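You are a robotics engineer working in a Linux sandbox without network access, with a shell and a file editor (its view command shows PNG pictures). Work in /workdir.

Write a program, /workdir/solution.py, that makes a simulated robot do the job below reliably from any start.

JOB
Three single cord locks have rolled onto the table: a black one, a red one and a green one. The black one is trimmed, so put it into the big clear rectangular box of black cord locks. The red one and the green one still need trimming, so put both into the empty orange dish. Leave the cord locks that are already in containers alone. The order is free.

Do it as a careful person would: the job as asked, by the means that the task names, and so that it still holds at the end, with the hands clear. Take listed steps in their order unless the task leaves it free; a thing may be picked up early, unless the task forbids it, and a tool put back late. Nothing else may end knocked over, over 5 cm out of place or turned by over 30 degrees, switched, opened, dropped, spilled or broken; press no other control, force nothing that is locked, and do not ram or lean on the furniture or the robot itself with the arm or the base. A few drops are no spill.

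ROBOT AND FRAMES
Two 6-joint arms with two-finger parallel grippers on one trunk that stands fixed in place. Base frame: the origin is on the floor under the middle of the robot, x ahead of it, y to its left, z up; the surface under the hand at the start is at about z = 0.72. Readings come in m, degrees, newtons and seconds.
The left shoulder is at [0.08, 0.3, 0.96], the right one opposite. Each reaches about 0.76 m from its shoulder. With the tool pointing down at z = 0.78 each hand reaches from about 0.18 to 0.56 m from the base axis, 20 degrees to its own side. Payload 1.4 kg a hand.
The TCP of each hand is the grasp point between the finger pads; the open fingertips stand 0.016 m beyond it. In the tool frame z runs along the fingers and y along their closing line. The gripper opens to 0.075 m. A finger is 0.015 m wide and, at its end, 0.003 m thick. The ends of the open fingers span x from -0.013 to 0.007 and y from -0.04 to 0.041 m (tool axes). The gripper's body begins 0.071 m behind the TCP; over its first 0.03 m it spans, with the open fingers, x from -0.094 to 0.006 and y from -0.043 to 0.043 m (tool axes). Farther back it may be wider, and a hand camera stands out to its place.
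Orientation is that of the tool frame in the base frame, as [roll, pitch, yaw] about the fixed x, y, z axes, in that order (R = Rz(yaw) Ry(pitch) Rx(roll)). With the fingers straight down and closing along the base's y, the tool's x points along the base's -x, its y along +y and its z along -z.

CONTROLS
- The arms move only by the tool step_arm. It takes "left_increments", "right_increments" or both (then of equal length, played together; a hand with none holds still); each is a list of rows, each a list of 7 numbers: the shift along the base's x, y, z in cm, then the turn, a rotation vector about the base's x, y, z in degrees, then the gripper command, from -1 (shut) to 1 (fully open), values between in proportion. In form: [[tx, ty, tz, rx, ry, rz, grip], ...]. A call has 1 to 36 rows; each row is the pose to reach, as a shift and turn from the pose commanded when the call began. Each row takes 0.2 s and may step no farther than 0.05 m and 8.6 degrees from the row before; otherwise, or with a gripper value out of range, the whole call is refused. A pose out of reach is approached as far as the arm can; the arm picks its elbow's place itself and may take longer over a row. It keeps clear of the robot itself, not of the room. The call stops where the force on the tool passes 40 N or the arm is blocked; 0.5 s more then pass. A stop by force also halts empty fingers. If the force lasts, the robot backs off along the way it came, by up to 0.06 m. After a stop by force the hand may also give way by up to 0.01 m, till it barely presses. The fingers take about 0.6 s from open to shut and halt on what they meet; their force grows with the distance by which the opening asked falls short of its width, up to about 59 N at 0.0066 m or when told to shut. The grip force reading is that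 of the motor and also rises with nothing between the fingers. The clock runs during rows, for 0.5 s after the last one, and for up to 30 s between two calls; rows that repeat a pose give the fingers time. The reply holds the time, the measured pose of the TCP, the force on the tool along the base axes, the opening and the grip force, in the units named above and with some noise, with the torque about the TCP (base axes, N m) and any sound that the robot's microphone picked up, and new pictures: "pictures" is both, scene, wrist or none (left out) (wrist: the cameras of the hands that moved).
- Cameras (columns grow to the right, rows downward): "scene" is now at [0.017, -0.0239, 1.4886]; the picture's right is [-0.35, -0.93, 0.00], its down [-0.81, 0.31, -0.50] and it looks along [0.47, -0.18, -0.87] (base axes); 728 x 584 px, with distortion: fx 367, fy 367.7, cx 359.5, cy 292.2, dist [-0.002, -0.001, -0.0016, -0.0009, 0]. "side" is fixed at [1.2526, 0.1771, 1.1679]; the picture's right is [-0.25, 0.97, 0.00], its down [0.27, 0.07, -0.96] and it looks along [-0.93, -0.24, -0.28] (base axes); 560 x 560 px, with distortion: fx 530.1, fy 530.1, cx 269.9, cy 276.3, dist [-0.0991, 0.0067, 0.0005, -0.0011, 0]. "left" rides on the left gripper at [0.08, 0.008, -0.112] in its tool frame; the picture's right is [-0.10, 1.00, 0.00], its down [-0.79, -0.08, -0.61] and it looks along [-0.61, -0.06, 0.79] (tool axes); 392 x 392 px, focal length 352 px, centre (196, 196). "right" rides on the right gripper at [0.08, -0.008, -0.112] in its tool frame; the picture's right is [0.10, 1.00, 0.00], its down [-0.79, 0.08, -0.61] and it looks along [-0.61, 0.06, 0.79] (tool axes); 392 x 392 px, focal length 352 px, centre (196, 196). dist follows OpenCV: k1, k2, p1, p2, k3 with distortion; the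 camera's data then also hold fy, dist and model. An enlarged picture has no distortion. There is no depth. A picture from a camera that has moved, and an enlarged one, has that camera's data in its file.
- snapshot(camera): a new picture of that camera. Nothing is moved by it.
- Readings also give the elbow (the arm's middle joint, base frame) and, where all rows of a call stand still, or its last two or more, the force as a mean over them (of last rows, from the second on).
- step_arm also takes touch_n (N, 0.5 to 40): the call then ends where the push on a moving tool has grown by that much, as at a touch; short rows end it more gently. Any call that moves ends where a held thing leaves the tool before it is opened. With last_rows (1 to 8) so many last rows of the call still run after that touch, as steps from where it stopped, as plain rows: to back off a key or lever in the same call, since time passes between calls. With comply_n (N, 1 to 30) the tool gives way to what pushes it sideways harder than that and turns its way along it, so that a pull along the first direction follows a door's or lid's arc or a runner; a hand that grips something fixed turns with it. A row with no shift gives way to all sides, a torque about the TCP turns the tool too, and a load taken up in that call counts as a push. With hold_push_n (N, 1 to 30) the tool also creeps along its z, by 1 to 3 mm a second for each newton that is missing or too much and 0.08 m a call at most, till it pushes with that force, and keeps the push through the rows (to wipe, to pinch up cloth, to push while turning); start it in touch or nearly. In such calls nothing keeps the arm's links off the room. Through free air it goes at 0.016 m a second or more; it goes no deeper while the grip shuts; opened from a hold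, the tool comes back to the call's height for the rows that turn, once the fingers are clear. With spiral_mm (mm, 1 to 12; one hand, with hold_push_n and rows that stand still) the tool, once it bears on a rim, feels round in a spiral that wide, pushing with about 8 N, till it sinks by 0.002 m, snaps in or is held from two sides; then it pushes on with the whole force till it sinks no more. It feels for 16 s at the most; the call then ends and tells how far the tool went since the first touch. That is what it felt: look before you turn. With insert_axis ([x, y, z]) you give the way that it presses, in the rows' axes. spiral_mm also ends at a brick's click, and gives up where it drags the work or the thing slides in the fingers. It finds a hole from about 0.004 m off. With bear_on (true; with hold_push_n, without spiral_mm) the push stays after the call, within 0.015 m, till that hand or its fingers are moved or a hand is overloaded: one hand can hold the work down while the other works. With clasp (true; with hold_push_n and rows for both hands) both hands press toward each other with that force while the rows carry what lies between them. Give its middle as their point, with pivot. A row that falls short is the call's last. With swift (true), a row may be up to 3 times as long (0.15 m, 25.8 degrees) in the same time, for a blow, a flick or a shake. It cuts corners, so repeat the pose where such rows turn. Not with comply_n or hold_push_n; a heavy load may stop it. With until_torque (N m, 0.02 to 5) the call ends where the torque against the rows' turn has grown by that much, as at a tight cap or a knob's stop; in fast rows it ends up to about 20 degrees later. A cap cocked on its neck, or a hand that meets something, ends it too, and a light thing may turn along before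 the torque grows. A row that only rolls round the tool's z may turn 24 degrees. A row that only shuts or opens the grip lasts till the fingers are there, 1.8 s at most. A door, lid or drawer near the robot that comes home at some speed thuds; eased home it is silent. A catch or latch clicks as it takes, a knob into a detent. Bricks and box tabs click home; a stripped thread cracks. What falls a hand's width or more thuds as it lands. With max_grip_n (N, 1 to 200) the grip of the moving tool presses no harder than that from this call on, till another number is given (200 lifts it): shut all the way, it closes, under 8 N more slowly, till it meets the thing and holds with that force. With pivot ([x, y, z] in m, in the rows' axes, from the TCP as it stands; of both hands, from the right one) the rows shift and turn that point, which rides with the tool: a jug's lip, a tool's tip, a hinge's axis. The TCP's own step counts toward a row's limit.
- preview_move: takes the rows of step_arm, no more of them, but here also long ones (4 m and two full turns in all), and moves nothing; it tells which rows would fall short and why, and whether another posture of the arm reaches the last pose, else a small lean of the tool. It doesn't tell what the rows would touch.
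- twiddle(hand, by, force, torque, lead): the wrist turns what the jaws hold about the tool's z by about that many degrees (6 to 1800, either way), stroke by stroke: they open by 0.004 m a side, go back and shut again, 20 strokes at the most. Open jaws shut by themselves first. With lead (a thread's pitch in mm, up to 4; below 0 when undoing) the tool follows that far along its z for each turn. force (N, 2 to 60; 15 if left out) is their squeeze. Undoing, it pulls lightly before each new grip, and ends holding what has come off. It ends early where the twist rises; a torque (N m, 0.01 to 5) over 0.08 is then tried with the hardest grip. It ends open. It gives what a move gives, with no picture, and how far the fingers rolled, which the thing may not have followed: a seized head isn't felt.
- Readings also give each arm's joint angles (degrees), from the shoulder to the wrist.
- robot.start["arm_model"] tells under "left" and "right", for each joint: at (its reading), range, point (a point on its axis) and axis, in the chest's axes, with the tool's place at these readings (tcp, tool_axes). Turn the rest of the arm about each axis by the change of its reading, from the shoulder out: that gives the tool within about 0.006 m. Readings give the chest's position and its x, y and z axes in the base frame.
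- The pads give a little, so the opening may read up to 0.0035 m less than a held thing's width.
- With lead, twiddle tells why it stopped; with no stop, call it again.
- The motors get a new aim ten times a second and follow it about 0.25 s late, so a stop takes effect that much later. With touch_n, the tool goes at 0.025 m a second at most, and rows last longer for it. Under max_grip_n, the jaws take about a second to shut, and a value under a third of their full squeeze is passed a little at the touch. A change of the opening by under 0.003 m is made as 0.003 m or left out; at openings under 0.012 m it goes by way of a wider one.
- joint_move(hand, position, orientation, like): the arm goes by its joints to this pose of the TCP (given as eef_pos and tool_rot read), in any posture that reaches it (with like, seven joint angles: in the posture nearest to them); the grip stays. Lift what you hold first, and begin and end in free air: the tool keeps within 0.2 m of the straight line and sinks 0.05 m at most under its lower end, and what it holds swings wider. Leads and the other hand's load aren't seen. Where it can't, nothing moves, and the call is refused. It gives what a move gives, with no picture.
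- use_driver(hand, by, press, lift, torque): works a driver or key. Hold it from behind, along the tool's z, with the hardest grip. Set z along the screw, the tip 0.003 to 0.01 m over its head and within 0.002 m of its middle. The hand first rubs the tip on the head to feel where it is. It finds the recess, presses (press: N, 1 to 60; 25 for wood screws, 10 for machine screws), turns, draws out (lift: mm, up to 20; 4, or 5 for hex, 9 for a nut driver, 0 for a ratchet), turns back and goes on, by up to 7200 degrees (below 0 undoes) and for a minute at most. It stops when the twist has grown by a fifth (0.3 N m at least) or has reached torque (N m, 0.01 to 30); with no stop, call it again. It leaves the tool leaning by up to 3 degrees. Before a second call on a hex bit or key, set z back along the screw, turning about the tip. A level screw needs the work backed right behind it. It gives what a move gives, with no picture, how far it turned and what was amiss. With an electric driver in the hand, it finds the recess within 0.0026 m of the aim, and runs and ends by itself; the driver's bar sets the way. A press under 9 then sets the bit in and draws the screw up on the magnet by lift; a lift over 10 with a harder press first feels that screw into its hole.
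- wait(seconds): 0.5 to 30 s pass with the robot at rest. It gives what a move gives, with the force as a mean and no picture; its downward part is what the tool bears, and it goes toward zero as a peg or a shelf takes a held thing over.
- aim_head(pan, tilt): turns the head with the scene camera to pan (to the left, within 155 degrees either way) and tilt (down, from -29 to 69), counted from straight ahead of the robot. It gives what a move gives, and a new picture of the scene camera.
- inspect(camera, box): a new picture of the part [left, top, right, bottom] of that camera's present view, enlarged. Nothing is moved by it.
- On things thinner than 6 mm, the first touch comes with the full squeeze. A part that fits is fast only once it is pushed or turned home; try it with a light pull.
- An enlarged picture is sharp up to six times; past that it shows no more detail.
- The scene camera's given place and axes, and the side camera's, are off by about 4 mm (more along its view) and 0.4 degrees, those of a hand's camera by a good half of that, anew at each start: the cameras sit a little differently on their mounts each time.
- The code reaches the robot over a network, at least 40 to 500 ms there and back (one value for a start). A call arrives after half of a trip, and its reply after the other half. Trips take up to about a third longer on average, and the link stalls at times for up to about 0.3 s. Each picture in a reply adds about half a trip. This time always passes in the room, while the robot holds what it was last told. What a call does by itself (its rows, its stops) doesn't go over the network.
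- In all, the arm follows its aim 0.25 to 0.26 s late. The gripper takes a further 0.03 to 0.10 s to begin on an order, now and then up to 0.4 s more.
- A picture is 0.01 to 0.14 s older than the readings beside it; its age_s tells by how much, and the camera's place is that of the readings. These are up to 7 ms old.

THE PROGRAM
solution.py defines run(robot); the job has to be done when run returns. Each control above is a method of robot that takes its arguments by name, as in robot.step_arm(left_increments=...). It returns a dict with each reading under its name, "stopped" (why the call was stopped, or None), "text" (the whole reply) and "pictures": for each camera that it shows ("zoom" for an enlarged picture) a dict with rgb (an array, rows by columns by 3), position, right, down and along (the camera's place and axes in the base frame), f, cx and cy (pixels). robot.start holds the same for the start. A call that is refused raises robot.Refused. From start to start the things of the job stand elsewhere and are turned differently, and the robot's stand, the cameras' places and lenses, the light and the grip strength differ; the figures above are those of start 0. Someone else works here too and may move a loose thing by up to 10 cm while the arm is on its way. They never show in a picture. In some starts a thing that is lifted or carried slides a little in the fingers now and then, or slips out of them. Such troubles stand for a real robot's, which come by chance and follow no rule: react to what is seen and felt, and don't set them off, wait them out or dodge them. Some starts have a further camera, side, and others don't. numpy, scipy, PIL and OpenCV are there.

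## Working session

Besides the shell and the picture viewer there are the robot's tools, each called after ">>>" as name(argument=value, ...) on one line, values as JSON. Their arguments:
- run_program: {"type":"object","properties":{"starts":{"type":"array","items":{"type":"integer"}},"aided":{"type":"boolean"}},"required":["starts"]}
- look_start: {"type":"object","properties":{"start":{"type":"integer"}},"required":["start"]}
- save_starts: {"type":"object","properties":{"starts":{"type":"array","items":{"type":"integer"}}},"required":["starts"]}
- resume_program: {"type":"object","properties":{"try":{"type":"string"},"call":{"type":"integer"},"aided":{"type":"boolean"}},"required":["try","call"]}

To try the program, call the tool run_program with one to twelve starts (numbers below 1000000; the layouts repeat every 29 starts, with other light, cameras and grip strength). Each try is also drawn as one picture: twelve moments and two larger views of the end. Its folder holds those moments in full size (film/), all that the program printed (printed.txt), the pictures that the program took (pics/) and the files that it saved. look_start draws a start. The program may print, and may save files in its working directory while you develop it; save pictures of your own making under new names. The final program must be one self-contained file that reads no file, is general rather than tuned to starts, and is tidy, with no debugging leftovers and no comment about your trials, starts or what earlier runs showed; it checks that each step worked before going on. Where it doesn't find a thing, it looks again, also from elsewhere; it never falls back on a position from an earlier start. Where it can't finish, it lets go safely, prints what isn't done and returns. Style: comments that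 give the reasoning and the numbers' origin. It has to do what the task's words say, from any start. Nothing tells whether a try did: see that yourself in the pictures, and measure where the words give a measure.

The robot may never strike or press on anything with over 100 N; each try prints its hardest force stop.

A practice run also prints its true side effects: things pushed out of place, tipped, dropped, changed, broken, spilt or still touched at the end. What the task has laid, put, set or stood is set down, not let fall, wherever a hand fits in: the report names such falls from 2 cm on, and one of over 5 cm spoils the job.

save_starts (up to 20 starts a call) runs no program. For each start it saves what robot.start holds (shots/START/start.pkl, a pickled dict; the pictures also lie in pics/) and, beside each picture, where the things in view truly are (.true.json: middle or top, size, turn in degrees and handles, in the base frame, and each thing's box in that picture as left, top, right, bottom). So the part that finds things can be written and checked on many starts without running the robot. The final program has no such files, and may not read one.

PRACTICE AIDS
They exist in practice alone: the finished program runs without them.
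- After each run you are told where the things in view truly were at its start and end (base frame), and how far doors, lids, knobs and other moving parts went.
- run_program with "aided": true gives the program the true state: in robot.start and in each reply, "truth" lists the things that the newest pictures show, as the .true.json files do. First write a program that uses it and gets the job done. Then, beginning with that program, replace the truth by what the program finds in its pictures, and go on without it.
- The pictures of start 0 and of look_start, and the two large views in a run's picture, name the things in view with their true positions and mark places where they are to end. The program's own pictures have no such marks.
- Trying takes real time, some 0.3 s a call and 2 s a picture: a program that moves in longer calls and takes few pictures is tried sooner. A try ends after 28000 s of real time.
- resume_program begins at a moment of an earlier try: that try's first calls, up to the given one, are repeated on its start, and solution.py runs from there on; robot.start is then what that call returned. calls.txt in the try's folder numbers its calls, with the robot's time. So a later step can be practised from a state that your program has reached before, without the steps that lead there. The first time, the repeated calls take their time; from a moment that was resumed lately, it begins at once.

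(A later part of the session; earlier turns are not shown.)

View /tmp/miss108.png

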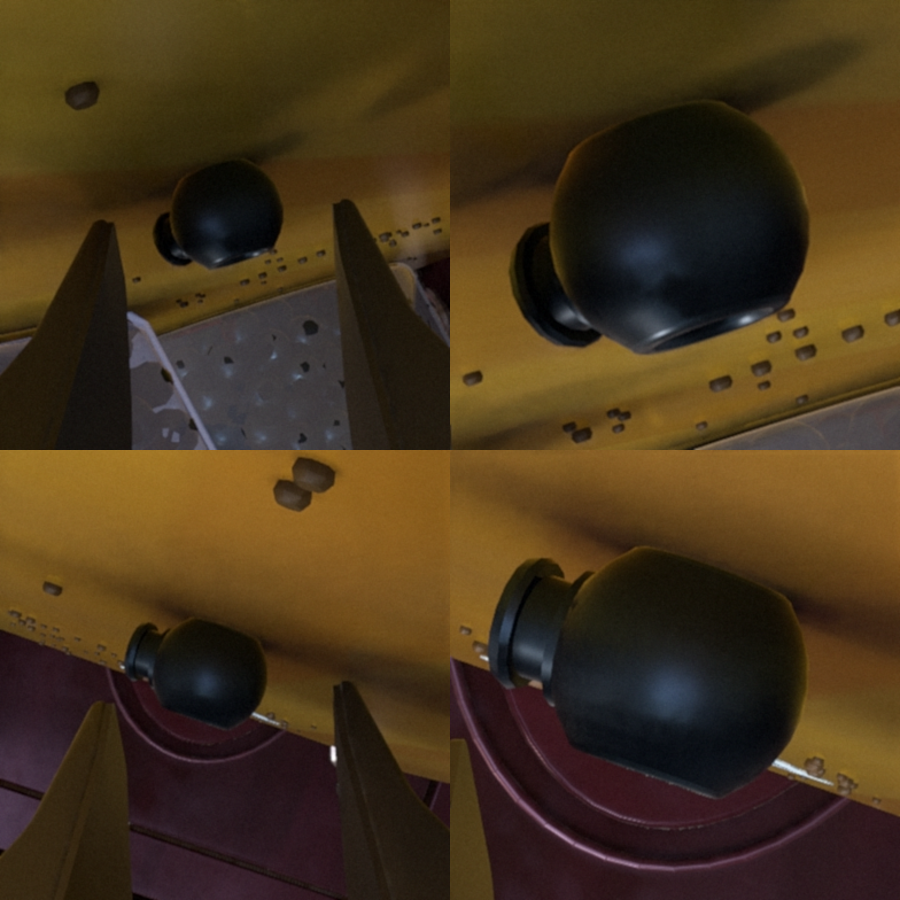

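>>> run_program(starts=[290,291,294,295,297,299,301,308,312,314,316,318])

```text
start 290: the program ran to its end; ended at 272 s after 189 calls; force stops 0; side effects: none; picture: runs/043_start290/film.png
truly, at the start (base frame, m): cord lock middle [0.6, -0.021, 0.726], turned -114.0 degrees; storage box middle [0.673, -0.232, 0.788], turned -7.0 degrees; cord lock middle [0.518, -0.004, 0.726], turned 30.0 degrees; plastic dish middle [0.331, 0.017, 0.739], turned -81.0 degrees; cord lock middle [0.577, 0.087, 0.726], turned -91.0 degrees; power bank plug middle [0.377, 0.306, 0.548], turned 136.0 degrees; power lead middle [0.451, 0.261, 0.547]; record key middle [0.512, 0.267, 0.561], slid to -0.0 (shut 0.0, open 0.001); carrying loop middle [0.44, 0.3, 0.535]; power bank middle [0.424, 0.371, 0.54], turned 136.0 degrees; recorder fan middle [0.54, 0.284, 0.553], turned to 0.0 degrees (shut 0.0, open 360.0); recorder plug middle [0.543, 0.24, 0.55], turned 156.0 degrees; data recorder middle [0.548, 0.283, 0.54], turned 156.0 degrees; kitchen scale middle [0.595, -0.615, 0.729], turned -90.0 degrees; camera lead middle [0.573, 0.354, 0.506]; camera lead middle [0.566, 0.366, 0.498]
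truly, at the end (base frame, m): cord lock middle [0.65, -0.244, 0.763], turned -150.0 degrees; storage box middle [0.673, -0.232, 0.788], turned -7.0 degrees; cord lock middle [0.315, -0.001, 0.73], turned 61.0 degrees; plastic dish middle [0.331, 0.017, 0.739], turned -81.0 degrees; cord lock middle [0.327, 0.037, 0.73], turned -93.0 degrees; kitchen scale tare button middle [0.509, -0.67, 0.739], slid to -0.0 (shut 0.0, open 0.002); kitchen scale middle [0.595, -0.615, 0.729], turned -90.0 degrees; power bank middle [0.424, 0.371, 0.54], turned 136.0 degrees; power bank plug middle [0.377, 0.306, 0.548], turned 136.0 degrees; sanding block middle [0.55, -0.765, 0.735], turned -178.0 degrees; carrying loop middle [0.44, 0.3, 0.535]; power lead middle [0.451, 0.261, 0.547]; record key middle [0.512, 0.267, 0.561], slid to -0.0 (shut 0.0, open 0.001); recorder fan middle [0.54, 0.284, 0.553], turned to 0.0 degrees (shut 0.0, open 360.0)
truly, parts that move: record key slides from 0 (shut) to 1 (open) mm: -0 at the start, -0 to -0 on the way, -0 at the end; recorder fan turns from 0 (shut) to 360 (open) degrees: 0 at the start, 0 to 0 on the way, 0 at the end; kitchen scale tare button slides from 0 (shut) to 2 (open) mm: -0 at the start, -0 to -0 on the way, -0 at the end; red cord lock plunger slides from 0 (shut) to 3 (open) mm: -0 at the start, -0 to -0 on the way, -0 at the end; green cord lock plunger slides from 0 (shut) to 3 (open) mm: -0 at the start, -0 to -0 on the way, -0 at the end; black cord lock plunger slides from 0 (shut) to 3 (open) mm: -0 at the start, -0 to -0 on the way, -0 at the end
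Done: the black cord lock is in the box, the red and the green one are in the dish.

start 291: the program ran to its end; ended at 323 s after 205 calls; force stops 0; side effects: none; picture: runs/043_start291/film.png
truly, at the start (base frame, m): cord lock middle [0.658, 0.189, 0.726], turned -170.0 degrees; storage box middle [0.74, -0.105, 0.788], turned -174.0 degrees; cord lock middle [0.569, 0.212, 0.726], turned -62.0 degrees; plastic dish middle [0.381, -0.083, 0.739], turned -7.0 degrees; cord lock middle [0.459, 0.152, 0.726], turned -134.0 degrees; green cord lock plunger middle [0.454, 0.147, 0.726], slid to -0.0 (shut 0.0, open 0.003); black cord lock plunger middle [0.651, 0.188, 0.726], slid to -0.0 (shut 0.0, open 0.003); power lead middle [0.451, 0.311, 0.547]; power bank plug middle [0.377, 0.356, 0.548], turned 136.0 degrees; record key middle [0.512, 0.317, 0.561], slid to -0.0 (shut 0.0, open 0.001); carrying loop middle [0.44, 0.35, 0.535]; recorder fan middle [0.54, 0.334, 0.553], turned to 0.0 degrees (shut 0.0, open 360.0); kitchen scale middle [0.595, -0.565, 0.729], turned -90.0 degrees; recorder plug middle [0.543, 0.29, 0.55], turned 156.0 degrees; power bank middle [0.424, 0.421, 0.54], turned 136.0 degrees; kitchen scale tare button middle [0.509, -0.62, 0.739], slid to -0.0 (shut 0.0, open 0.002)
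truly, at the end (base frame, m): cord lock middle [0.717, -0.068, 0.762], turned 83.0 degrees; storage box middle [0.74, -0.105, 0.788], turned -174.0 degrees; cord lock middle [0.382, -0.061, 0.73], turned -107.0 degrees; plastic dish middle [0.381, -0.083, 0.739], turned -7.0 degrees; cord lock middle [0.367, -0.102, 0.732], turned -144.0 degrees; kitchen scale tare button middle [0.509, -0.62, 0.739], slid to -0.0 (shut 0.0, open 0.002); kitchen scale middle [0.595, -0.565, 0.729], turned -90.0 degrees; sanding block middle [0.55, -0.715, 0.735], turned -178.0 degrees; green cord lock plunger middle [0.362, -0.106, 0.729], slid to -0.0 (shut 0.0, open 0.003); power bank plug middle [0.377, 0.356, 0.548], turned 136.0 degrees; power bank middle [0.424, 0.421, 0.54], turned 136.0 degrees; carrying loop middle [0.44, 0.35, 0.535]; power lead middle [0.451, 0.311, 0.547]; record key middle [0.512, 0.317, 0.561], slid to -0.0 (shut 0.0, open 0.001); rubber stamp middle [0.525, -0.795, 0.759], turned -180.0 degrees; recorder fan middle [0.54, 0.334, 0.553], turned to 0.0 degrees (shut 0.0, open 360.0)
truly, parts that move: green cord lock plunger slides from 0 (shut) to 3 (open) mm: -0 at the start, -0 to -0 on the way, -0 at the end; black cord lock plunger slides from 0 (shut) to 3 (open) mm: -0 at the start, -0 to -0 on the way, -0 at the end; record key slides from 0 (shut) to 1 (open) mm: -0 at the start, -0 to -0 on the way, -0 at the end; recorder fan turns from 0 (shut) to 360 (open) degrees: 0 at the start, 0 to 0 on the way, 0 at the end; kitchen scale tare button slides from 0 (shut) to 2 (open) mm: -0 at the start, -0 to -0 on the way, -0 at the end; red cord lock plunger slides from 0 (shut) to 3 (open) mm: -0 at the start, -0 to -0 on the way, -0 at the end
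Done: the black cord lock is in the box, the red and the green one are in the dish.

start 294: the program ran to its end; ended at 283 s after 205 calls; force stops 0; side effects: none; picture: runs/043_start294/film.png
truly, at the start (base frame, m): cord lock middle [0.672, 0.07, 0.726], turned -169.0 degrees; storage box middle [0.634, -0.203, 0.788], turned -28.0 degrees; cord lock middle [0.509, 0.13, 0.726], turned 29.0 degrees; plastic dish middle [0.295, -0.022, 0.739], turned -80.0 degrees; cord lock middle [0.436, 0.036, 0.726], turned -33.0 degrees; red cord lock plunger middle [0.515, 0.134, 0.726], slid to -0.0 (shut 0.0, open 0.003); power bank plug middle [0.377, 0.356, 0.548], turned 136.0 degrees; power lead middle [0.451, 0.311, 0.547]; record key middle [0.512, 0.317, 0.561], slid to -0.0 (shut 0.0, open 0.001); carrying loop middle [0.44, 0.35, 0.535]; kitchen scale middle [0.595, -0.565, 0.729], turned -90.0 degrees; recorder fan middle [0.54, 0.334, 0.553], turned to 0.0 degrees (shut 0.0, open 360.0); recorder plug middle [0.543, 0.29, 0.55], turned 156.0 degrees; kitchen scale tare button middle [0.509, -0.62, 0.739], slid to -0.0 (shut 0.0, open 0.002); power bank middle [0.424, 0.421, 0.54], turned 136.0 degrees; data recorder middle [0.548, 0.333, 0.54], turned 156.0 degrees
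truly, at the end (base frame, m): cord lock middle [0.668, -0.233, 0.754], turned 139.0 degrees; storage box middle [0.634, -0.203, 0.788], turned -28.0 degrees; cord lock middle [0.282, -0.005, 0.73], turned -27.0 degrees; plastic dish middle [0.295, -0.022, 0.739], turned -80.0 degrees; cord lock middle [0.308, -0.037, 0.73], turned -55.0 degrees; kitchen scale tare button middle [0.509, -0.62, 0.739], slid to -0.0 (shut 0.0, open 0.002); kitchen scale middle [0.595, -0.565, 0.729], turned -90.0 degrees; sanding block middle [0.55, -0.715, 0.735], turned -178.0 degrees; power bank plug middle [0.377, 0.356, 0.548], turned 136.0 degrees; power bank middle [0.424, 0.421, 0.54], turned 136.0 degrees; carrying loop middle [0.44, 0.35, 0.535]; power lead middle [0.451, 0.311, 0.547]; record key middle [0.512, 0.317, 0.561], slid to -0.0 (shut 0.0, open 0.001); rubber stamp middle [0.525, -0.795, 0.759], turned -180.0 degrees; recorder fan middle [0.54, 0.334, 0.553], turned to 0.0 degrees (shut 0.0, open 360.0); data recorder middle [0.548, 0.333, 0.54], turned 156.0 degrees
truly, parts that move: red cord lock plunger slides from 0 (shut) to 3 (open) mm: -0 at the start, -0 to -0 on the way, -0 at the end; record key slides from 0 (shut) to 1 (open) mm: -0 at the start, -0 to -0 on the way, -0 at the end; recorder fan turns from 0 (shut) to 360 (open) degrees: 0 at the start, 0 to 0 on the way, 0 at the end; kitchen scale tare button slides from 0 (shut) to 2 (open) mm: -0 at the start, -0 to -0 on the way, -0 at the end; green cord lock plunger slides from 0 (shut) to 3 (open) mm: -0 at the start, -0 to -0 on the way, -0 at the end; black cord lock plunger slides from 0 (shut) to 3 (open) mm: -0 at the start, -0 to -0 on the way, -0 at the end
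Done: the black cord lock is in the box, the red and the green one are in the dish.

start 295: the program ran to its end; ended at 282 s after 184 calls; force stops 0; side effects: none; picture: runs/043_start295/film.png
truly, at the start (base frame, m): cord lock middle [0.587, 0.103, 0.726], turned 122.0 degrees; storage box middle [0.693, -0.192, 0.788], turned -174.0 degrees; cord lock middle [0.571, 0.031, 0.726], turned 97.0 degrees; plastic dish middle [0.351, -0.039, 0.739], turned -138.0 degrees; cord lock middle [0.518, 0.092, 0.726], turned -45.0 degrees; black cord lock plunger middle [0.583, 0.109, 0.726], slid to -0.0 (shut 0.0, open 0.003); kitchen scale tare button middle [0.509, -0.57, 0.739], slid to -0.0 (shut 0.0, open 0.002); kitchen scale middle [0.595, -0.515, 0.729], turned -90.0 degrees; power lead middle [0.451, 0.361, 0.547]; record key middle [0.512, 0.367, 0.561], slid to -0.0 (shut 0.0, open 0.001); red cord lock plunger middle [0.57, 0.038, 0.726], slid to -0.0 (shut 0.0, open 0.003); power bank plug middle [0.377, 0.406, 0.548], turned 136.0 degrees; carrying loop middle [0.44, 0.4, 0.535]; recorder plug middle [0.543, 0.34, 0.55], turned 156.0 degrees; recorder fan middle [0.54, 0.384, 0.553], turned to 0.0 degrees (shut 0.0, open 360.0); power bank middle [0.424, 0.471, 0.54], turned 136.0 degrees
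truly, at the end (base frame, m): cord lock middle [0.708, -0.169, 0.763], turned 92.0 degrees; storage box middle [0.693, -0.192, 0.788], turned -174.0 degrees; cord lock middle [0.349, -0.062, 0.73], turned 79.0 degrees; plastic dish middle [0.347, -0.04, 0.739], turned -138.0 degrees; cord lock middle [0.333, -0.025, 0.73], turned -66.0 degrees; kitchen scale tare button middle [0.509, -0.57, 0.739], slid to -0.0 (shut 0.0, open 0.002); kitchen scale middle [0.595, -0.515, 0.729], turned -90.0 degrees; sanding block middle [0.55, -0.665, 0.735], turned -178.0 degrees; power bank plug middle [0.377, 0.406, 0.548], turned 136.0 degrees; rubber stamp middle [0.525, -0.745, 0.759], turned -180.0 degrees; power bank middle [0.424, 0.471, 0.54], turned 136.0 degrees; power lead middle [0.451, 0.361, 0.547]; carrying loop middle [0.44, 0.4, 0.535]; record key middle [0.512, 0.367, 0.561], slid to -0.0 (shut 0.0, open 0.001); recorder fan middle [0.54, 0.384, 0.553], turned to 0.0 degrees (shut 0.0, open 360.0); recorder plug middle [0.543, 0.34, 0.55], turned 156.0 degrees
truly, parts that move: black cord lock plunger slides from 0 (shut) to 3 (open) mm: -0 at the start, -0 to -0 on the way, -0 at the end; kitchen scale tare button slides from 0 (shut) to 2 (open) mm: -0 at the start, -0 to -0 on the way, -0 at the end; record key slides from 0 (shut) to 1 (open) mm: -0 at the start, -0 to -0 on the way, -0 at the end; red cord lock plunger slides from 0 (shut) to 3 (open) mm: -0 at the start, -0 to -0 on the way, -0 at the end; recorder fan turns from 0 (shut) to 360 (open) degrees: 0 at the start, 0 to 0 on the way, 0 at the end; green cord lock plunger slides from 0 (shut) to 3 (open) mm: -0 at the start, -0 to -0 on the way, -0 at the end; power bank key slides from 0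 (shut) to 1 (open) mm: -0 at the start, -0 to -0 on the way, -0 at the end
Done: the black cord lock is in the box, the red and the green one are in the dish.

start 297: the program ran to its end; ended at 260 s after 179 calls; force stops 0; side effects: none; picture: runs/043_start297/film.png
truly, at the start (base frame, m): cord lock middle [0.606, 0.087, 0.726], turned -139.0 degrees; storage box middle [0.692, -0.13, 0.788], turned -14.0 degrees; cord lock middle [0.663, 0.221, 0.726], turned 123.0 degrees; plastic dish middle [0.341, 0.033, 0.739], turned 58.0 degrees; cord lock middle [0.51, 0.145, 0.726], turned 122.0 degrees; green cord lock plunger middle [0.506, 0.151, 0.726], slid to -0.0 (shut 0.0, open 0.003); red cord lock plunger middle [0.659, 0.227, 0.726], slid to -0.0 (shut 0.0, open 0.003); power bank plug middle [0.377, 0.356, 0.548], turned 136.0 degrees; power lead middle [0.451, 0.311, 0.547]; record key middle [0.512, 0.317, 0.561], slid to -0.0 (shut 0.0, open 0.001); carrying loop middle [0.44, 0.35, 0.535]; recorder fan middle [0.54, 0.334, 0.553], turned to 0.0 degrees (shut 0.0, open 360.0); kitchen scale middle [0.595, -0.565, 0.729], turned -90.0 degrees; recorder plug middle [0.543, 0.29, 0.55], turned 156.0 degrees; power bank middle [0.424, 0.421, 0.54], turned 136.0 degrees; data recorder middle [0.548, 0.333, 0.54], turned 156.0 degrees
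truly, at the end (base frame, m): cord lock middle [0.696, -0.11, 0.766], turned 106.0 degrees; storage box middle [0.692, -0.13, 0.788], turned -14.0 degrees; cord lock middle [0.345, 0.011, 0.73], turned 72.0 degrees; plastic dish middle [0.344, 0.035, 0.739], turned 57.0 degrees; cord lock middle [0.326, 0.051, 0.73], turned 108.0 degrees; kitchen scale middle [0.595, -0.565, 0.729], turned -90.0 degrees; sanding block middle [0.55, -0.715, 0.735], turned -178.0 degrees; power bank plug middle [0.377, 0.356, 0.548], turned 136.0 degrees; power bank middle [0.424, 0.421, 0.54], turned 136.0 degrees; carrying loop middle [0.44, 0.35, 0.535]; power lead middle [0.451, 0.311, 0.547]; record key middle [0.512, 0.317, 0.561], slid to -0.0 (shut 0.0, open 0.001); rubber stamp middle [0.525, -0.795, 0.759], turned -180.0 degrees; recorder fan middle [0.54, 0.334, 0.553], turned to 0.0 degrees (shut 0.0, open 360.0); green cord lock plunger middle [0.324, 0.058, 0.73], slid to -0.0 (shut 0.0, open 0.003); data recorder middle [0.548, 0.333, 0.54], turned 156.0 degrees
truly, parts that move: green cord lock plunger slides from 0 (shut) to 3 (open) mm: -0 at the start, -0 to -0 on the way, -0 at the end; red cord lock plunger slides from 0 (shut) to 3 (open) mm: -0 at the start, -0 to -0 on the way, -0 at the end; record key slides from 0 (shut) to 1 (open) mm: -0 at the start, -0 to -0 on the way, -0 at the end; recorder fan turns from 0 (shut) to 360 (open) degrees: 0 at the start, 0 to 0 on the way, 0 at the end; kitchen scale tare button slides from 0 (shut) to 2 (open) mm: -0 at the start, -0 to -0 on the way, -0 at the end; black cord lock plunger slides from 0 (shut) to 3 (open) mm: -0 at the start, -0 to 1.6 on the way, -0 at the end
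Done: the black cord lock is in the box, the red and the green one are in the dish.

start 299: the program ran to its end; ended at 187 s after 164 calls; force stops 0; side effects: none; picture: runs/043_start299/film.png
truly, at the start (base frame, m): cord lock middle [0.734, 0.232, 0.726], turned -168.0 degrees; storage box middle [0.681, 0.012, 0.788], turned 0.0 degrees; cord lock middle [0.622, 0.289, 0.726], turned 118.0 degrees; plastic dish middle [0.384, 0.118, 0.739], turned -20.0 degrees; cord lock middle [0.478, 0.275, 0.726], turned 55.0 degrees; green cord lock plunger middle [0.482, 0.281, 0.726], slid to -0.0 (shut 0.0, open 0.003); red cord lock plunger middle [0.619, 0.295, 0.726], slid to -0.0 (shut 0.0, open 0.003); kitchen scale tare button middle [0.509, -0.57, 0.739], slid to -0.0 (shut 0.0, open 0.002); kitchen scale middle [0.595, -0.515, 0.729], turned -90.0 degrees; power lead middle [0.451, 0.361, 0.547]; record key middle [0.512, 0.367, 0.561], slid to -0.0 (shut 0.0, open 0.001); power bank plug middle [0.377, 0.406, 0.548], turned 136.0 degrees; carrying loop middle [0.44, 0.4, 0.535]; recorder plug middle [0.543, 0.34, 0.55], turned 156.0 degrees; recorder fan middle [0.54, 0.384, 0.553], turned to 0.0 degrees (shut 0.0, open 360.0); black cord lock plunger middle [0.727, 0.231, 0.726], slid to -0.0 (shut 0.0, open 0.003)
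truly, at the end (base frame, m): cord lock middle [0.696, 0.002, 0.762], turned -117.0 degrees; storage box middle [0.681, 0.012, 0.788], turned 0.0 degrees; cord lock middle [0.381, 0.097, 0.73], turned 95.0 degrees; plastic dish middle [0.388, 0.118, 0.739], turned -19.0 degrees; cord lock middle [0.359, 0.122, 0.73], turned 28.0 degrees; kitchen scale tare button middle [0.509, -0.57, 0.739], slid to -0.0 (shut 0.0, open 0.002); kitchen scale middle [0.595, -0.515, 0.729], turned -90.0 degrees; sanding block middle [0.55, -0.665, 0.735], turned -178.0 degrees; power bank plug middle [0.377, 0.406, 0.548], turned 136.0 degrees; green cord lock plunger middle [0.366, 0.125, 0.73], slid to -0.0 (shut 0.0, open 0.003); power bank middle [0.424, 0.471, 0.54], turned 136.0 degrees; power lead middle [0.451, 0.361, 0.547]; red cord lock plunger middle [0.381, 0.105, 0.73], slid to -0.0 (shut 0.0, open 0.003); carrying loop middle [0.44, 0.4, 0.535]; record key middle [0.512, 0.367, 0.561], slid to -0.0 (shut 0.0, open 0.001); recorder fan middle [0.54, 0.384, 0.553], turned to 0.0 degrees (shut 0.0, open 360.0)
truly, parts that move: green cord lock plunger slides from 0 (shut) to 3 (open) mm: -0 at the start, -0 to -0 on the way, -0 at the end; red cord lock plunger slides from 0 (shut) to 3 (open) mm: -0 at the start, -0 to -0 on the way, -0 at the end; kitchen scale tare button slides from 0 (shut) to 2 (open) mm: -0 at the start, -0 to -0 on the way, -0 at the end; record key slides from 0 (shut) to 1 (open) mm: -0 at the start, -0 to -0 on the way, -0 at the end; recorder fan turns from 0 (shut) to 360 (open) degrees: 0 at the start, 0 to 0 on the way, 0 at the end; black cord lock plunger slides from 0 (shut) to 3 (open) mm: -0 at the start, -0 to -0 on the way, -0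 at the end
Done: the black cord lock is in the box, the red and the green one are in the dish.

start 301: the program ran to its end; ended at 269 s after 195 calls; force stops 0; side effects: none; picture: runs/043_start301/film.png
truly, at the start (base frame, m): cord lock middle [0.52, 0.243, 0.726], turned -29.0 degrees; storage box middle [0.672, -0.117, 0.788], turned -98.0 degrees; cord lock middle [0.568, 0.156, 0.726], turned -73.0 degrees; plastic dish middle [0.359, 0.12, 0.739], turned 156.0 degrees; cord lock middle [0.643, 0.196, 0.726], turned 122.0 degrees; black cord lock plunger middle [0.526, 0.24, 0.726], slid to -0.0 (shut 0.0, open 0.003); green cord lock plunger middle [0.639, 0.202, 0.726], slid to -0.0 (shut 0.0, open 0.003); kitchen scale tare button middle [0.559, -0.57, 0.739], slid to -0.0 (shut 0.0, open 0.002); power bank plug middle [0.427, 0.406, 0.548], turned 136.0 degrees; power bank key middle [0.419, 0.444, 0.561], slid to -0.0 (shut 0.0, open 0.001); power lead middle [0.501, 0.361, 0.547]; kitchen scale middle [0.645, -0.515, 0.729], turned -90.0 degrees; record key middle [0.562, 0.367, 0.561], slid to -0.0 (shut 0.0, open 0.001); carrying loop middle [0.49, 0.4, 0.535]; recorder plug middle [0.593, 0.34, 0.55], turned 156.0 degrees; power bank middle [0.474, 0.471, 0.54], turned 136.0 degrees
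truly, at the end (base frame, m): cord lock middle [0.674, -0.101, 0.763], turned -98.0 degrees; storage box middle [0.672, -0.117, 0.788], turned -97.0 degrees; cord lock middle [0.358, 0.139, 0.73], turned -77.0 degrees; plastic dish middle [0.357, 0.12, 0.739], turned 157.0 degrees; cord lock middle [0.355, 0.098, 0.73], turned 76.0 degrees; kitchen scale tare button middle [0.559, -0.57, 0.739], slid to -0.0 (shut 0.0, open 0.002); kitchen scale middle [0.645, -0.515, 0.729], turned -90.0 degrees; power bank key middle [0.419, 0.444, 0.561], slid to -0.0 (shut 0.0, open 0.001); sanding block middle [0.6, -0.665, 0.735], turned -178.0 degrees; power bank plug middle [0.427, 0.406, 0.548], turned 136.0 degrees; green cord lock plunger middle [0.357, 0.105, 0.73], slid to -0.0 (shut 0.0, open 0.003); power bank middle [0.474, 0.471, 0.54], turned 136.0 degrees; power lead middle [0.501, 0.361, 0.547]; carrying loop middle [0.49, 0.4, 0.535]; record key middle [0.562, 0.367, 0.561], slid to -0.0 (shut 0.0, open 0.001); recorder fan middle [0.59, 0.384, 0.553], turned to 0.0 degrees (shut 0.0, open 360.0)
truly, parts that move: black cord lock plunger slides from 0 (shut) to 3 (open) mm: -0 at the start, -0 to -0 on the way, -0 at the end; green cord lock plunger slides from 0 (shut) to 3 (open) mm: -0 at the start, -0 to -0 on the way, -0 at the end; kitchen scale tare button slides from 0 (shut) to 2 (open) mm: -0 at the start, -0 to -0 on the way, -0 at the end; power bank key slides from 0 (shut) to 1 (open) mm: -0 at the start, -0 to -0 on the way, -0 at the end; record key slides from 0 (shut) to 1 (open) mm: -0 at the start, -0 to -0 on the way, -0 at the end; recorder fan turns from 0 (shut) to 360 (open) degrees: 0 at the start, 0 to 0 on the way, 0 at the end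; red cord lock plunger slides from 0 (shut) to 3 (open) mm: -0 at the start, -0 to -0 on the way, -0 at the end
Done: the black cord lock is in the box, the red and the green one are in the dish.

start 308: the program ran to its end; ended at 206 s after 185 calls; force stops 0; side effects: none; picture: runs/043_start308/film.png
truly, at the start (base frame, m): cord lock middle [0.681, 0.288, 0.726], turned 86.0 degrees; storage box middle [0.721, -0.026, 0.788], turned 174.0 degrees; cord lock middle [0.469, 0.262, 0.726], turned 92.0 degrees; plastic dish middle [0.33, 0.116, 0.739], turned -179.0 degrees; cord lock middle [0.609, 0.183, 0.726], turned 58.0 degrees; red cord lock plunger middle [0.469, 0.269, 0.726], slid to -0.0 (shut 0.0, open 0.003); green cord lock plunger middle [0.613, 0.189, 0.726], slid to -0.0 (shut 0.0, open 0.003); kitchen scale tare button middle [0.509, -0.57, 0.739], slid to -0.0 (shut 0.0, open 0.002); black cord lock plunger middle [0.681, 0.295, 0.726], slid to -0.0 (shut 0.0, open 0.003); kitchen scale middle [0.595, -0.515, 0.729], turned -90.0 degrees; power lead middle [0.451, 0.361, 0.547]; record key middle [0.512, 0.367, 0.561], slid to -0.0 (shut 0.0, open 0.001); power bank plug middle [0.377, 0.406, 0.548], turned 136.0 degrees; carrying loop middle [0.44, 0.4, 0.535]; recorder plug middle [0.543, 0.34, 0.55], turned 156.0 degrees; recorder fan middle [0.54, 0.384, 0.553], turned to 0.0 degrees (shut 0.0, open 360.0)
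truly, at the end (base frame, m): cord lock middle [0.635, 0.003, 0.755], turned 178.0 degrees; storage box middle [0.721, -0.026, 0.788], turned 174.0 degrees; cord lock middle [0.335, 0.136, 0.73], turned 70.0 degrees; plastic dish middle [0.334, 0.116, 0.739], turned -179.0 degrees; cord lock middle [0.334, 0.099, 0.73], turned 95.0 degrees; kitchen scale tare button middle [0.509, -0.57, 0.739], slid to -0.0 (shut 0.0, open 0.002); kitchen scale middle [0.595, -0.515, 0.729], turned -90.0 degrees; sanding block middle [0.55, -0.665, 0.735], turned -178.0 degrees; red cord lock plunger middle [0.337, 0.143, 0.73], slid to -0.0 (shut 0.0, open 0.003); power bank plug middle [0.377, 0.406, 0.548], turned 136.0 degrees; green cord lock plunger middle [0.334, 0.107, 0.73], slid to -0.0 (shut 0.0, open 0.003); rubber stamp middle [0.525, -0.745, 0.759], turned -180.0 degrees; power bank middle [0.424, 0.471, 0.54], turned 136.0 degrees; power lead middle [0.451, 0.361, 0.547]; carrying loop middle [0.44, 0.4, 0.535]; record key middle [0.512, 0.367, 0.561], slid to -0.0 (shut 0.0, open 0.001)
truly, parts that move: red cord lock plunger slides from 0 (shut) to 3 (open) mm: -0 at the start, -0 to -0 on the way, -0 at the end; green cord lock plunger slides from 0 (shut) to 3 (open) mm: -0 at the start, -0 to -0 on the way, -0 at the end; kitchen scale tare button slides from 0 (shut) to 2 (open) mm: -0 at the start, -0 to -0 on the way, -0 at the end; black cord lock plunger slides from 0 (shut) to 3 (open) mm: -0 at the start, -0 to -0 on the way, -0 at the end; record key slides from 0 (shut) to 1 (open) mm: -0 at the start, -0 to -0 on the way, -0 at the end; recorder fan turns from 0 (shut) to 360 (open) degrees: 0 at the start, 0 to 0 on the way, 0 at the end
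Done: the black cord lock is in the box, the red and the green one are in the dish.

start 312: the program ran to its end; ended at 282 s after 227 calls; force stops 0; side effects: none; picture: runs/043_start312/film.png
truly, at the start (base frame, m): cord lock middle [0.501, 0.127, 0.726], turned -26.0 degrees; storage box middle [0.674, -0.108, 0.788], turned -173.0 degrees; cord lock middle [0.669, 0.162, 0.726], turned 11.0 degrees; plastic dish middle [0.298, 0.041, 0.739], turned -4.0 degrees; cord lock middle [0.442, 0.073, 0.726], turned -150.0 degrees; black cord lock plunger middle [0.508, 0.124, 0.726], slid to -0.0 (shut 0.0, open 0.003); power bank plug middle [0.377, 0.306, 0.548], turned 136.0 degrees; power lead middle [0.451, 0.261, 0.547]; record key middle [0.512, 0.267, 0.561], slid to -0.0 (shut 0.0, open 0.001); red cord lock plunger middle [0.676, 0.163, 0.726], slid to -0.0 (shut 0.0, open 0.003); carrying loop middle [0.44, 0.3, 0.535]; power bank middle [0.424, 0.371, 0.54], turned 136.0 degrees; recorder fan middle [0.54, 0.284, 0.553], turned to 0.0 degrees (shut 0.0, open 360.0); recorder plug middle [0.543, 0.24, 0.55], turned 156.0 degrees; data recorder middle [0.548, 0.283, 0.54], turned 156.0 degrees; kitchen scale middle [0.595, -0.615, 0.729], turned -90.0 degrees
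truly, at the end (base frame, m): cord lock middle [0.643, -0.096, 0.754], turned 122.0 degrees; storage box middle [0.674, -0.108, 0.788], turned -173.0 degrees; cord lock middle [0.301, 0.066, 0.73], turned -73.0 degrees; plastic dish middle [0.3, 0.04, 0.739], turned -4.0 degrees; cord lock middle [0.285, 0.026, 0.73], turned -127.0 degrees; kitchen scale tare button middle [0.509, -0.67, 0.739], slid to -0.0 (shut 0.0, open 0.002); kitchen scale middle [0.595, -0.615, 0.729], turned -90.0 degrees; power bank middle [0.424, 0.371, 0.54], turned 136.0 degrees; power bank plug middle [0.377, 0.306, 0.548], turned 136.0 degrees; sanding block middle [0.55, -0.765, 0.735], turned -178.0 degrees; carrying loop middle [0.44, 0.3, 0.535]; power lead middle [0.451, 0.261, 0.547]; record key middle [0.512, 0.267, 0.561], slid to -0.0 (shut 0.0, open 0.001); red cord lock plunger middle [0.303, 0.059, 0.73], slid to -0.0 (shut 0.0, open 0.003); recorder fan middle [0.54, 0.284, 0.553], turned to 0.0 degrees (shut 0.0, open 360.0)
truly, parts that move: black cord lock plunger slides from 0 (shut) to 3 (open) mm: -0 at the start, -0 to -0 on the way, -0 at the end; record key slides from 0 (shut) to 1 (open) mm: -0 at the start, -0 to -0 on the way, -0 at the end; red cord lock plunger slides from 0 (shut) to 3 (open) mm: -0 at the start, -0 to -0 on the way, -0 at the end; recorder fan turns from 0 (shut) to 360 (open) degrees: 0 at the start, 0 to 0 on the way, 0 at the end; kitchen scale tare button slides from 0 (shut) to 2 (open) mm: -0 at the start, -0 to -0 on the way, -0 at the end; green cord lock plunger slides from 0 (shut) to 3 (open) mm: -0 at the start, -0 to -0 on the way, -0 at the end
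Setback: the fingers missed the black lock
Done: the black cord lock is in the box, the red and the green one are in the dish.

start 314: the program ran to its end; ended at 304 s after 215 calls; force stops 0; side effects: none; picture: runs/043_start314/film.png
truly, at the start (base frame, m): cord lock middle [0.585, 0.028, 0.726], turned -87.0 degrees; storage box middle [0.666, -0.185, 0.788], turned 93.0 degrees; cord lock middle [0.63, 0.087, 0.726], turned 75.0 degrees; plastic dish middle [0.373, -0.215, 0.739], turned -95.0 degrees; cord lock middle [0.616, 0.124, 0.726], turned 165.0 degrees; power bank key middle [0.419, 0.394, 0.561], slid to -0.0 (shut 0.0, open 0.001); power bank plug middle [0.427, 0.356, 0.548], turned 136.0 degrees; red cord lock plunger middle [0.632, 0.094, 0.726], slid to -0.0 (shut 0.0, open 0.003); power lead middle [0.501, 0.311, 0.547]; carrying loop middle [0.49, 0.35, 0.535]; power bank middle [0.474, 0.421, 0.54], turned 136.0 degrees; recorder fan middle [0.59, 0.334, 0.553], turned to 0.0 degrees (shut 0.0, open 360.0); kitchen scale tare button middle [0.559, -0.62, 0.739], slid to -0.0 (shut 0.0, open 0.002); recorder plug middle [0.593, 0.29, 0.55], turned 156.0 degrees; kitchen scale middle [0.645, -0.565, 0.729], turned -90.0 degrees; data recorder middle [0.598, 0.333, 0.54], turned 156.0 degrees
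truly, at the end (base frame, m): cord lock middle [0.692, -0.163, 0.759], turned -36.0 degrees; storage box middle [0.666, -0.185, 0.788], turned 93.0 degrees; cord lock middle [0.37, -0.24, 0.73], turned 39.0 degrees; plastic dish middle [0.371, -0.217, 0.739], turned -95.0 degrees; cord lock middle [0.367, -0.191, 0.73], turned 112.0 degrees; red cord lock plunger middle [0.376, -0.235, 0.73], slid to -0.0 (shut 0.0, open 0.003); kitchen scale tare button middle [0.559, -0.62, 0.739], slid to -0.0 (shut 0.0, open 0.002); kitchen scale middle [0.645, -0.565, 0.729], turned -90.0 degrees; power bank key middle [0.419, 0.394, 0.561], slid to -0.0 (shut 0.0, open 0.001); power bank plug middle [0.427, 0.356, 0.548], turned 136.0 degrees; power bank middle [0.474, 0.421, 0.54], turned 136.0 degrees; sanding block middle [0.6, -0.715, 0.735], turned -178.0 degrees; carrying loop middle [0.49, 0.35, 0.535]; power lead middle [0.501, 0.311, 0.547]; rubber stamp middle [0.575, -0.795, 0.759], turned -180.0 degrees; recorder fan middle [0.59, 0.334, 0.553], turned to 0.0 degrees (shut 0.0, open 360.0)
truly, parts that move: power bank key slides from 0 (shut) to 1 (open) mm: -0 at the start, -0 to -0 on the way, -0 at the end; red cord lock plunger slides from 0 (shut) to 3 (open) mm: -0 at the start, -0 to -0 on the way, -0 at the end; recorder fan turns from 0 (shut) to 360 (open) degrees: 0 at the start, 0 to 0 on the way, 0 at the end; kitchen scale tare button slides from 0 (shut) to 2 (open) mm: -0 at the start, -0 to -0 on the way, -0 at the end; green cord lock plunger slides from 0 (shut) to 3 (open) mm: -0 at the start, -0 to -0 on the way, -0 at the end; black cord lock plunger slides from 0 (shut) to 3 (open) mm: -0 at the start, -0 to -0 on the way, -0 at the end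; record key slides from 0 (shut) to 1 (open) mm: -0 at the start, -0 to -0 on the way, -0 at the end
Setback: the black lock may have been moved
Done: the black cord lock is in the box, the red and the green one are in the dish.

start 316: the program ran to its end; ended at 256 s after 202 calls; force stops 0; side effects: none; picture: runs/043_start316/film.png
truly, at the start (base frame, m): cord lock middle [0.552, 0.066, 0.726], turned 151.0 degrees; storage box middle [0.702, -0.222, 0.788], turned 114.0 degrees; cord lock middle [0.511, 0.205, 0.726], turned -78.0 degrees; plastic dish middle [0.38, -0.099, 0.739], turned -173.0 degrees; cord lock middle [0.67, 0.166, 0.726], turned 89.0 degrees; power bank key middle [0.419, 0.394, 0.561], slid to -0.0 (shut 0.0, open 0.001); green cord lock plunger middle [0.67, 0.173, 0.726], slid to -0.0 (shut 0.0, open 0.003); power bank plug middle [0.427, 0.356, 0.548], turned 136.0 degrees; power lead middle [0.501, 0.311, 0.547]; carrying loop middle [0.49, 0.35, 0.535]; power bank middle [0.474, 0.421, 0.54], turned 136.0 degrees; kitchen scale tare button middle [0.559, -0.62, 0.739], slid to -0.0 (shut 0.0, open 0.002); recorder fan middle [0.59, 0.334, 0.553], turned to 0.0 degrees (shut 0.0, open 360.0); recorder plug middle [0.593, 0.29, 0.55], turned 156.0 degrees; kitchen scale middle [0.645, -0.565, 0.729], turned -90.0 degrees; data recorder middle [0.598, 0.333, 0.54], turned 156.0 degrees
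truly, at the end (base frame, m): cord lock middle [0.704, -0.223, 0.765], turned 137.0 degrees; storage box middle [0.702, -0.222, 0.788], turned 114.0 degrees; cord lock middle [0.374, -0.115, 0.732], turned -102.0 degrees; plastic dish middle [0.37, -0.097, 0.739], turned -172.0 degrees; cord lock middle [0.377, -0.077, 0.73], turned 63.0 degrees; power bank key middle [0.419, 0.394, 0.561], slid to -0.0 (shut 0.0, open 0.001); kitchen scale middle [0.645, -0.565, 0.729], turned -90.0 degrees; power bank plug middle [0.427, 0.356, 0.548], turned 136.0 degrees; power bank middle [0.474, 0.421, 0.54], turned 136.0 degrees; sanding block middle [0.6, -0.715, 0.735], turned -178.0 degrees; green cord lock plunger middle [0.381, -0.07, 0.73], slid to -0.0 (shut 0.0, open 0.003); carrying loop middle [0.49, 0.35, 0.535]; power lead middle [0.501, 0.311, 0.547]; recorder fan middle [0.59, 0.334, 0.553], turned to 0.0 degrees (shut 0.0, open 360.0)
truly, parts that move: power bank key slides from 0 (shut) to 1 (open) mm: -0 at the start, -0 to -0 on the way, -0 at the end; green cord lock plunger slides from 0 (shut) to 3 (open) mm: -0 at the start, -0 to -0 on the way, -0 at the end; kitchen scale tare button slides from 0 (shut) to 2 (open) mm: -0 at the start, -0 to -0 on the way, -0 at the end; recorder fan turns from 0 (shut) to 360 (open) degrees: 0 at the start, 0 to 0 on the way, 0 at the end; red cord lock plunger slides from 0 (shut) to 3 (open) mm: -0 at the start, -0 to -0 on the way, -0 at the end; record key slides from 0 (shut) to 1 (open) mm: -0 at the start, -0 to -0 on the way, -0 at the end; black cord lock plunger slides from 0 (shut) to 3 (open) mm: -0 at the start, -0 to -0 on the way, -0 at the end
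Done: the black cord lock is in the box, the red and the green one are in the dish.

start 318: the program ran to its end; ended at 198 s after 141 calls; force stops 0; side effects: none; picture: runs/043_start318/film.png
truly, at the start (base frame, m): cord lock middle [0.735, 0.258, 0.726], turned 10.0 degrees; storage box middle [0.709, -0.015, 0.788], turned -91.0 degrees; cord lock middle [0.486, 0.184, 0.726], turned -53.0 degrees; plastic dish middle [0.394, -0.097, 0.739], turned 80.0 degrees; cord lock middle [0.497, 0.229, 0.726], turned 66.0 degrees; green cord lock plunger middle [0.5, 0.236, 0.726], slid to -0.0 (shut 0.0, open 0.003); red cord lock plunger middle [0.49, 0.178, 0.726], slid to -0.0 (shut 0.0, open 0.003); kitchen scale tare button middle [0.559, -0.57, 0.739], slid to -0.0 (shut 0.0, open 0.002); power bank plug middle [0.427, 0.406, 0.548], turned 136.0 degrees; power bank key middle [0.419, 0.444, 0.561], slid to -0.0 (shut 0.0, open 0.001); power lead middle [0.501, 0.361, 0.547]; kitchen scale middle [0.645, -0.515, 0.729], turned -90.0 degrees; record key middle [0.562, 0.367, 0.561], slid to -0.0 (shut 0.0, open 0.001); carrying loop middle [0.49, 0.4, 0.535]; black cord lock plunger middle [0.742, 0.259, 0.726], slid to -0.0 (shut 0.0, open 0.003); recorder plug middle [0.593, 0.34, 0.55], turned 156.0 degrees
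truly, at the end (base frame, m): cord lock middle [0.691, 0.091, 0.768], turned -38.0 degrees; storage box middle [0.709, -0.015, 0.788], turned -91.0 degrees; cord lock middle [0.399, -0.073, 0.73], turned -105.0 degrees; plastic dish middle [0.395, -0.098, 0.739], turned 80.0 degrees; cord lock middle [0.384, -0.107, 0.73], turned 62.0 degrees; kitchen scale tare button middle [0.559, -0.57, 0.739], slid to -0.0 (shut 0.0, open 0.002); kitchen scale middle [0.645, -0.515, 0.729], turned -90.0 degrees; sanding block middle [0.6, -0.665, 0.735], turned -178.0 degrees; power bank key middle [0.419, 0.444, 0.561], slid to -0.0 (shut 0.0, open 0.001); power bank plug middle [0.427, 0.406, 0.548], turned 136.0 degrees; green cord lock plunger middle [0.388, -0.101, 0.73], slid to -0.0 (shut 0.0, open 0.003); power bank middle [0.474, 0.471, 0.54], turned 136.0 degrees; power lead middle [0.501, 0.361, 0.547]; carrying loop middle [0.49, 0.4, 0.535]; red cord lock plunger middle [0.398, -0.08, 0.73], slid to -0.0 (shut 0.0, open 0.003); record key middle [0.562, 0.367, 0.561], slid to -0.0 (shut 0.0, open 0.001)
truly, parts that move: green cord lock plunger slides from 0 (shut) to 3 (open) mm: -0 at the start, -0 to -0 on the way, -0 at the end; red cord lock plunger slides from 0 (shut) to 3 (open) mm: -0 at the start, -0 to -0 on the way, -0 at the end; kitchen scale tare button slides from 0 (shut) to 2 (open) mm: -0 at the start, -0 to -0 on the way, -0 at the end; power bank key slides from 0 (shut) to 1 (open) mm: -0 at the start, -0 to -0 on the way, -0 at the end; record key slides from 0 (shut) to 1 (open) mm: -0 at the start, -0 to -0 on the way, -0 at the end; black cord lock plunger slides from 0 (shut) to 3 (open) mm: -0 at the start, -0 to -0 on the way, -0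 at the end; recorder fan turns from 0 (shut) to 360 (open) degrees: 0 at the start, 0 to 0 on the way, 0 at the end
Done: the black cord lock is in the box, the red and the green one are in the dish.
```

```bash
cd /workdir; cmp solution.py /tmp/final_042.py && echo "solution.py unchanged"; python3 -m py_compile solution.py && echo compiles; grep -nE "open\(|np\.load|pickle|truth|imwrite|DEV" solution.py; for d in runs/042_* runs/043_*; do echo "$d: $(tr '\n' '|' < $d/printed.txt)"; done; ls runs/043_start312/pics | grep png | tr '\n' ' '
```

```text
solution.py unchanged
compiles
runs/042_start100: Done: the black cord lock is in the box, the red and the green one are in the dish.|
runs/042_start108: Setback: the green lock may have been moved|Setback: the fingers missed the black lock|Done: the black cord lock is in the box, the red and the green one are in the dish.|
runs/042_start130: Done: the black cord lock is in the box, the red and the green one are in the dish.|
runs/042_start159: Done: the black cord lock is in the box, the red and the green one are in the dish.|
runs/042_start188: Done: the black cord lock is in the box, the red and the green one are in the dish.|
runs/042_start217: Done: the black cord lock is in the box, the red and the green one are in the dish.|
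runs/043_start290: Done: the black cord lock is in the box, the red and the green one are in the dish.|
runs/043_start291: Done: the black cord lock is in the box, the red and the green one are in the dish.|
runs/043_start294: Done: the black cord lock is in the box, the red and the green one are in the dish.|
runs/043_start295: Done: the black cord lock is in the box, the red and the green one are in the dish.|
runs/043_start297: Done: the black cord lock is in the box, the red and the green one are in the dish.|
runs/043_start299: Done: the black cord lock is in the box, the red and the green one are in the dish.|
runs/043_start301: Done: the black cord lock is in the box, the red and the green one are in the dish.|
runs/043_start308: Done: the black cord lock is in the box, the red and the green one are in the dish.|
runs/043_start312: Setback: the fingers missed the black lock|Done: the black cord lock is in the box, the red and the green one are in the dish.|
runs/043_start314: Setback: the black lock may have been moved|Done: the black cord lock is in the box, the red and the green one are in the dish.|
runs/043_start316: Done: the black cord lock is in the box, the red and the green one are in the dish.|
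runs/043_start318: Done: the black cord lock is in the box, the red and the green one are in the dish.|
000_left.png 000_right.png 000_scene.png 000_side.png 004_scene.png 005_zoom.png 006_zoom.png 007_zoom.png 008_zoom.png 009_zoom.png 010_zoom.png 011_zoom.png 017_zoom.png 018_zoom.png 021_zoom.png 022_zoom.png 025_zoom.png 026_zoom.png 032_zoom.png 033_zoom.png 042_zoom.png 043_zoom.png 044_zoom.png 045_zoom.png 046_zoom.png 047_zoom.png 048_zoom.png 054_zoom.png 055_zoom.png 057_zoom.png 058_zoom.png 061_zoom.png 062_zoom.png 067_zoom.png 068_zoom.png 070_zoom.png 087_zoom.png 088_zoom.png 089_zoom.png 090_zoom.png 091_zoom.png 092_zoom.png 093_zoom.png 099_zoom.png 100_zoom.png 103_zoom.png 104_zoom.png 109_zoom.png 110_zoom.png 115_zoom.png 116_zoom.png 119_zoom.png 125_zoom.png 143_zoom.png 144_zoom.png 145_zoom.png 146_zoom.png 147_zoom.png 148_zoom.png 149_zoom.png 150_zoom.png 151_zoom.png 152_zoom.png 153_zoom.png 159_zoom.png 160_zoom.png 162_zoom.png 163_zoom.png 166_zoom.png 167_zoom.png 173_zoom.png 174_zoom.png 177_zoom.png 181_zoom.png 198_zoom.png 199_zoom.png 200_zoom.png 201_zoom.png 202_zoom.png 203_zoom.png 204_zoom.png 205_zoom.png 206_zoom.png 207_zoom.png 208_zoom.png 213_zoom.png 214_zoom.png 216_zoom.png 217_zoom.png 220_zoom.png 222_zoom.png 226_zoom.png 227_zoom.png 229_zoom.png 234_zoom.png 248_zoom.png 249_zoom.png 250_zoom.png 251_zoom.png 252_zoom.png 253_zoom.png 254_zoom.png 255_zoom.png 256_zoom.png 257_zoom.png 258_zoom.png 
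```

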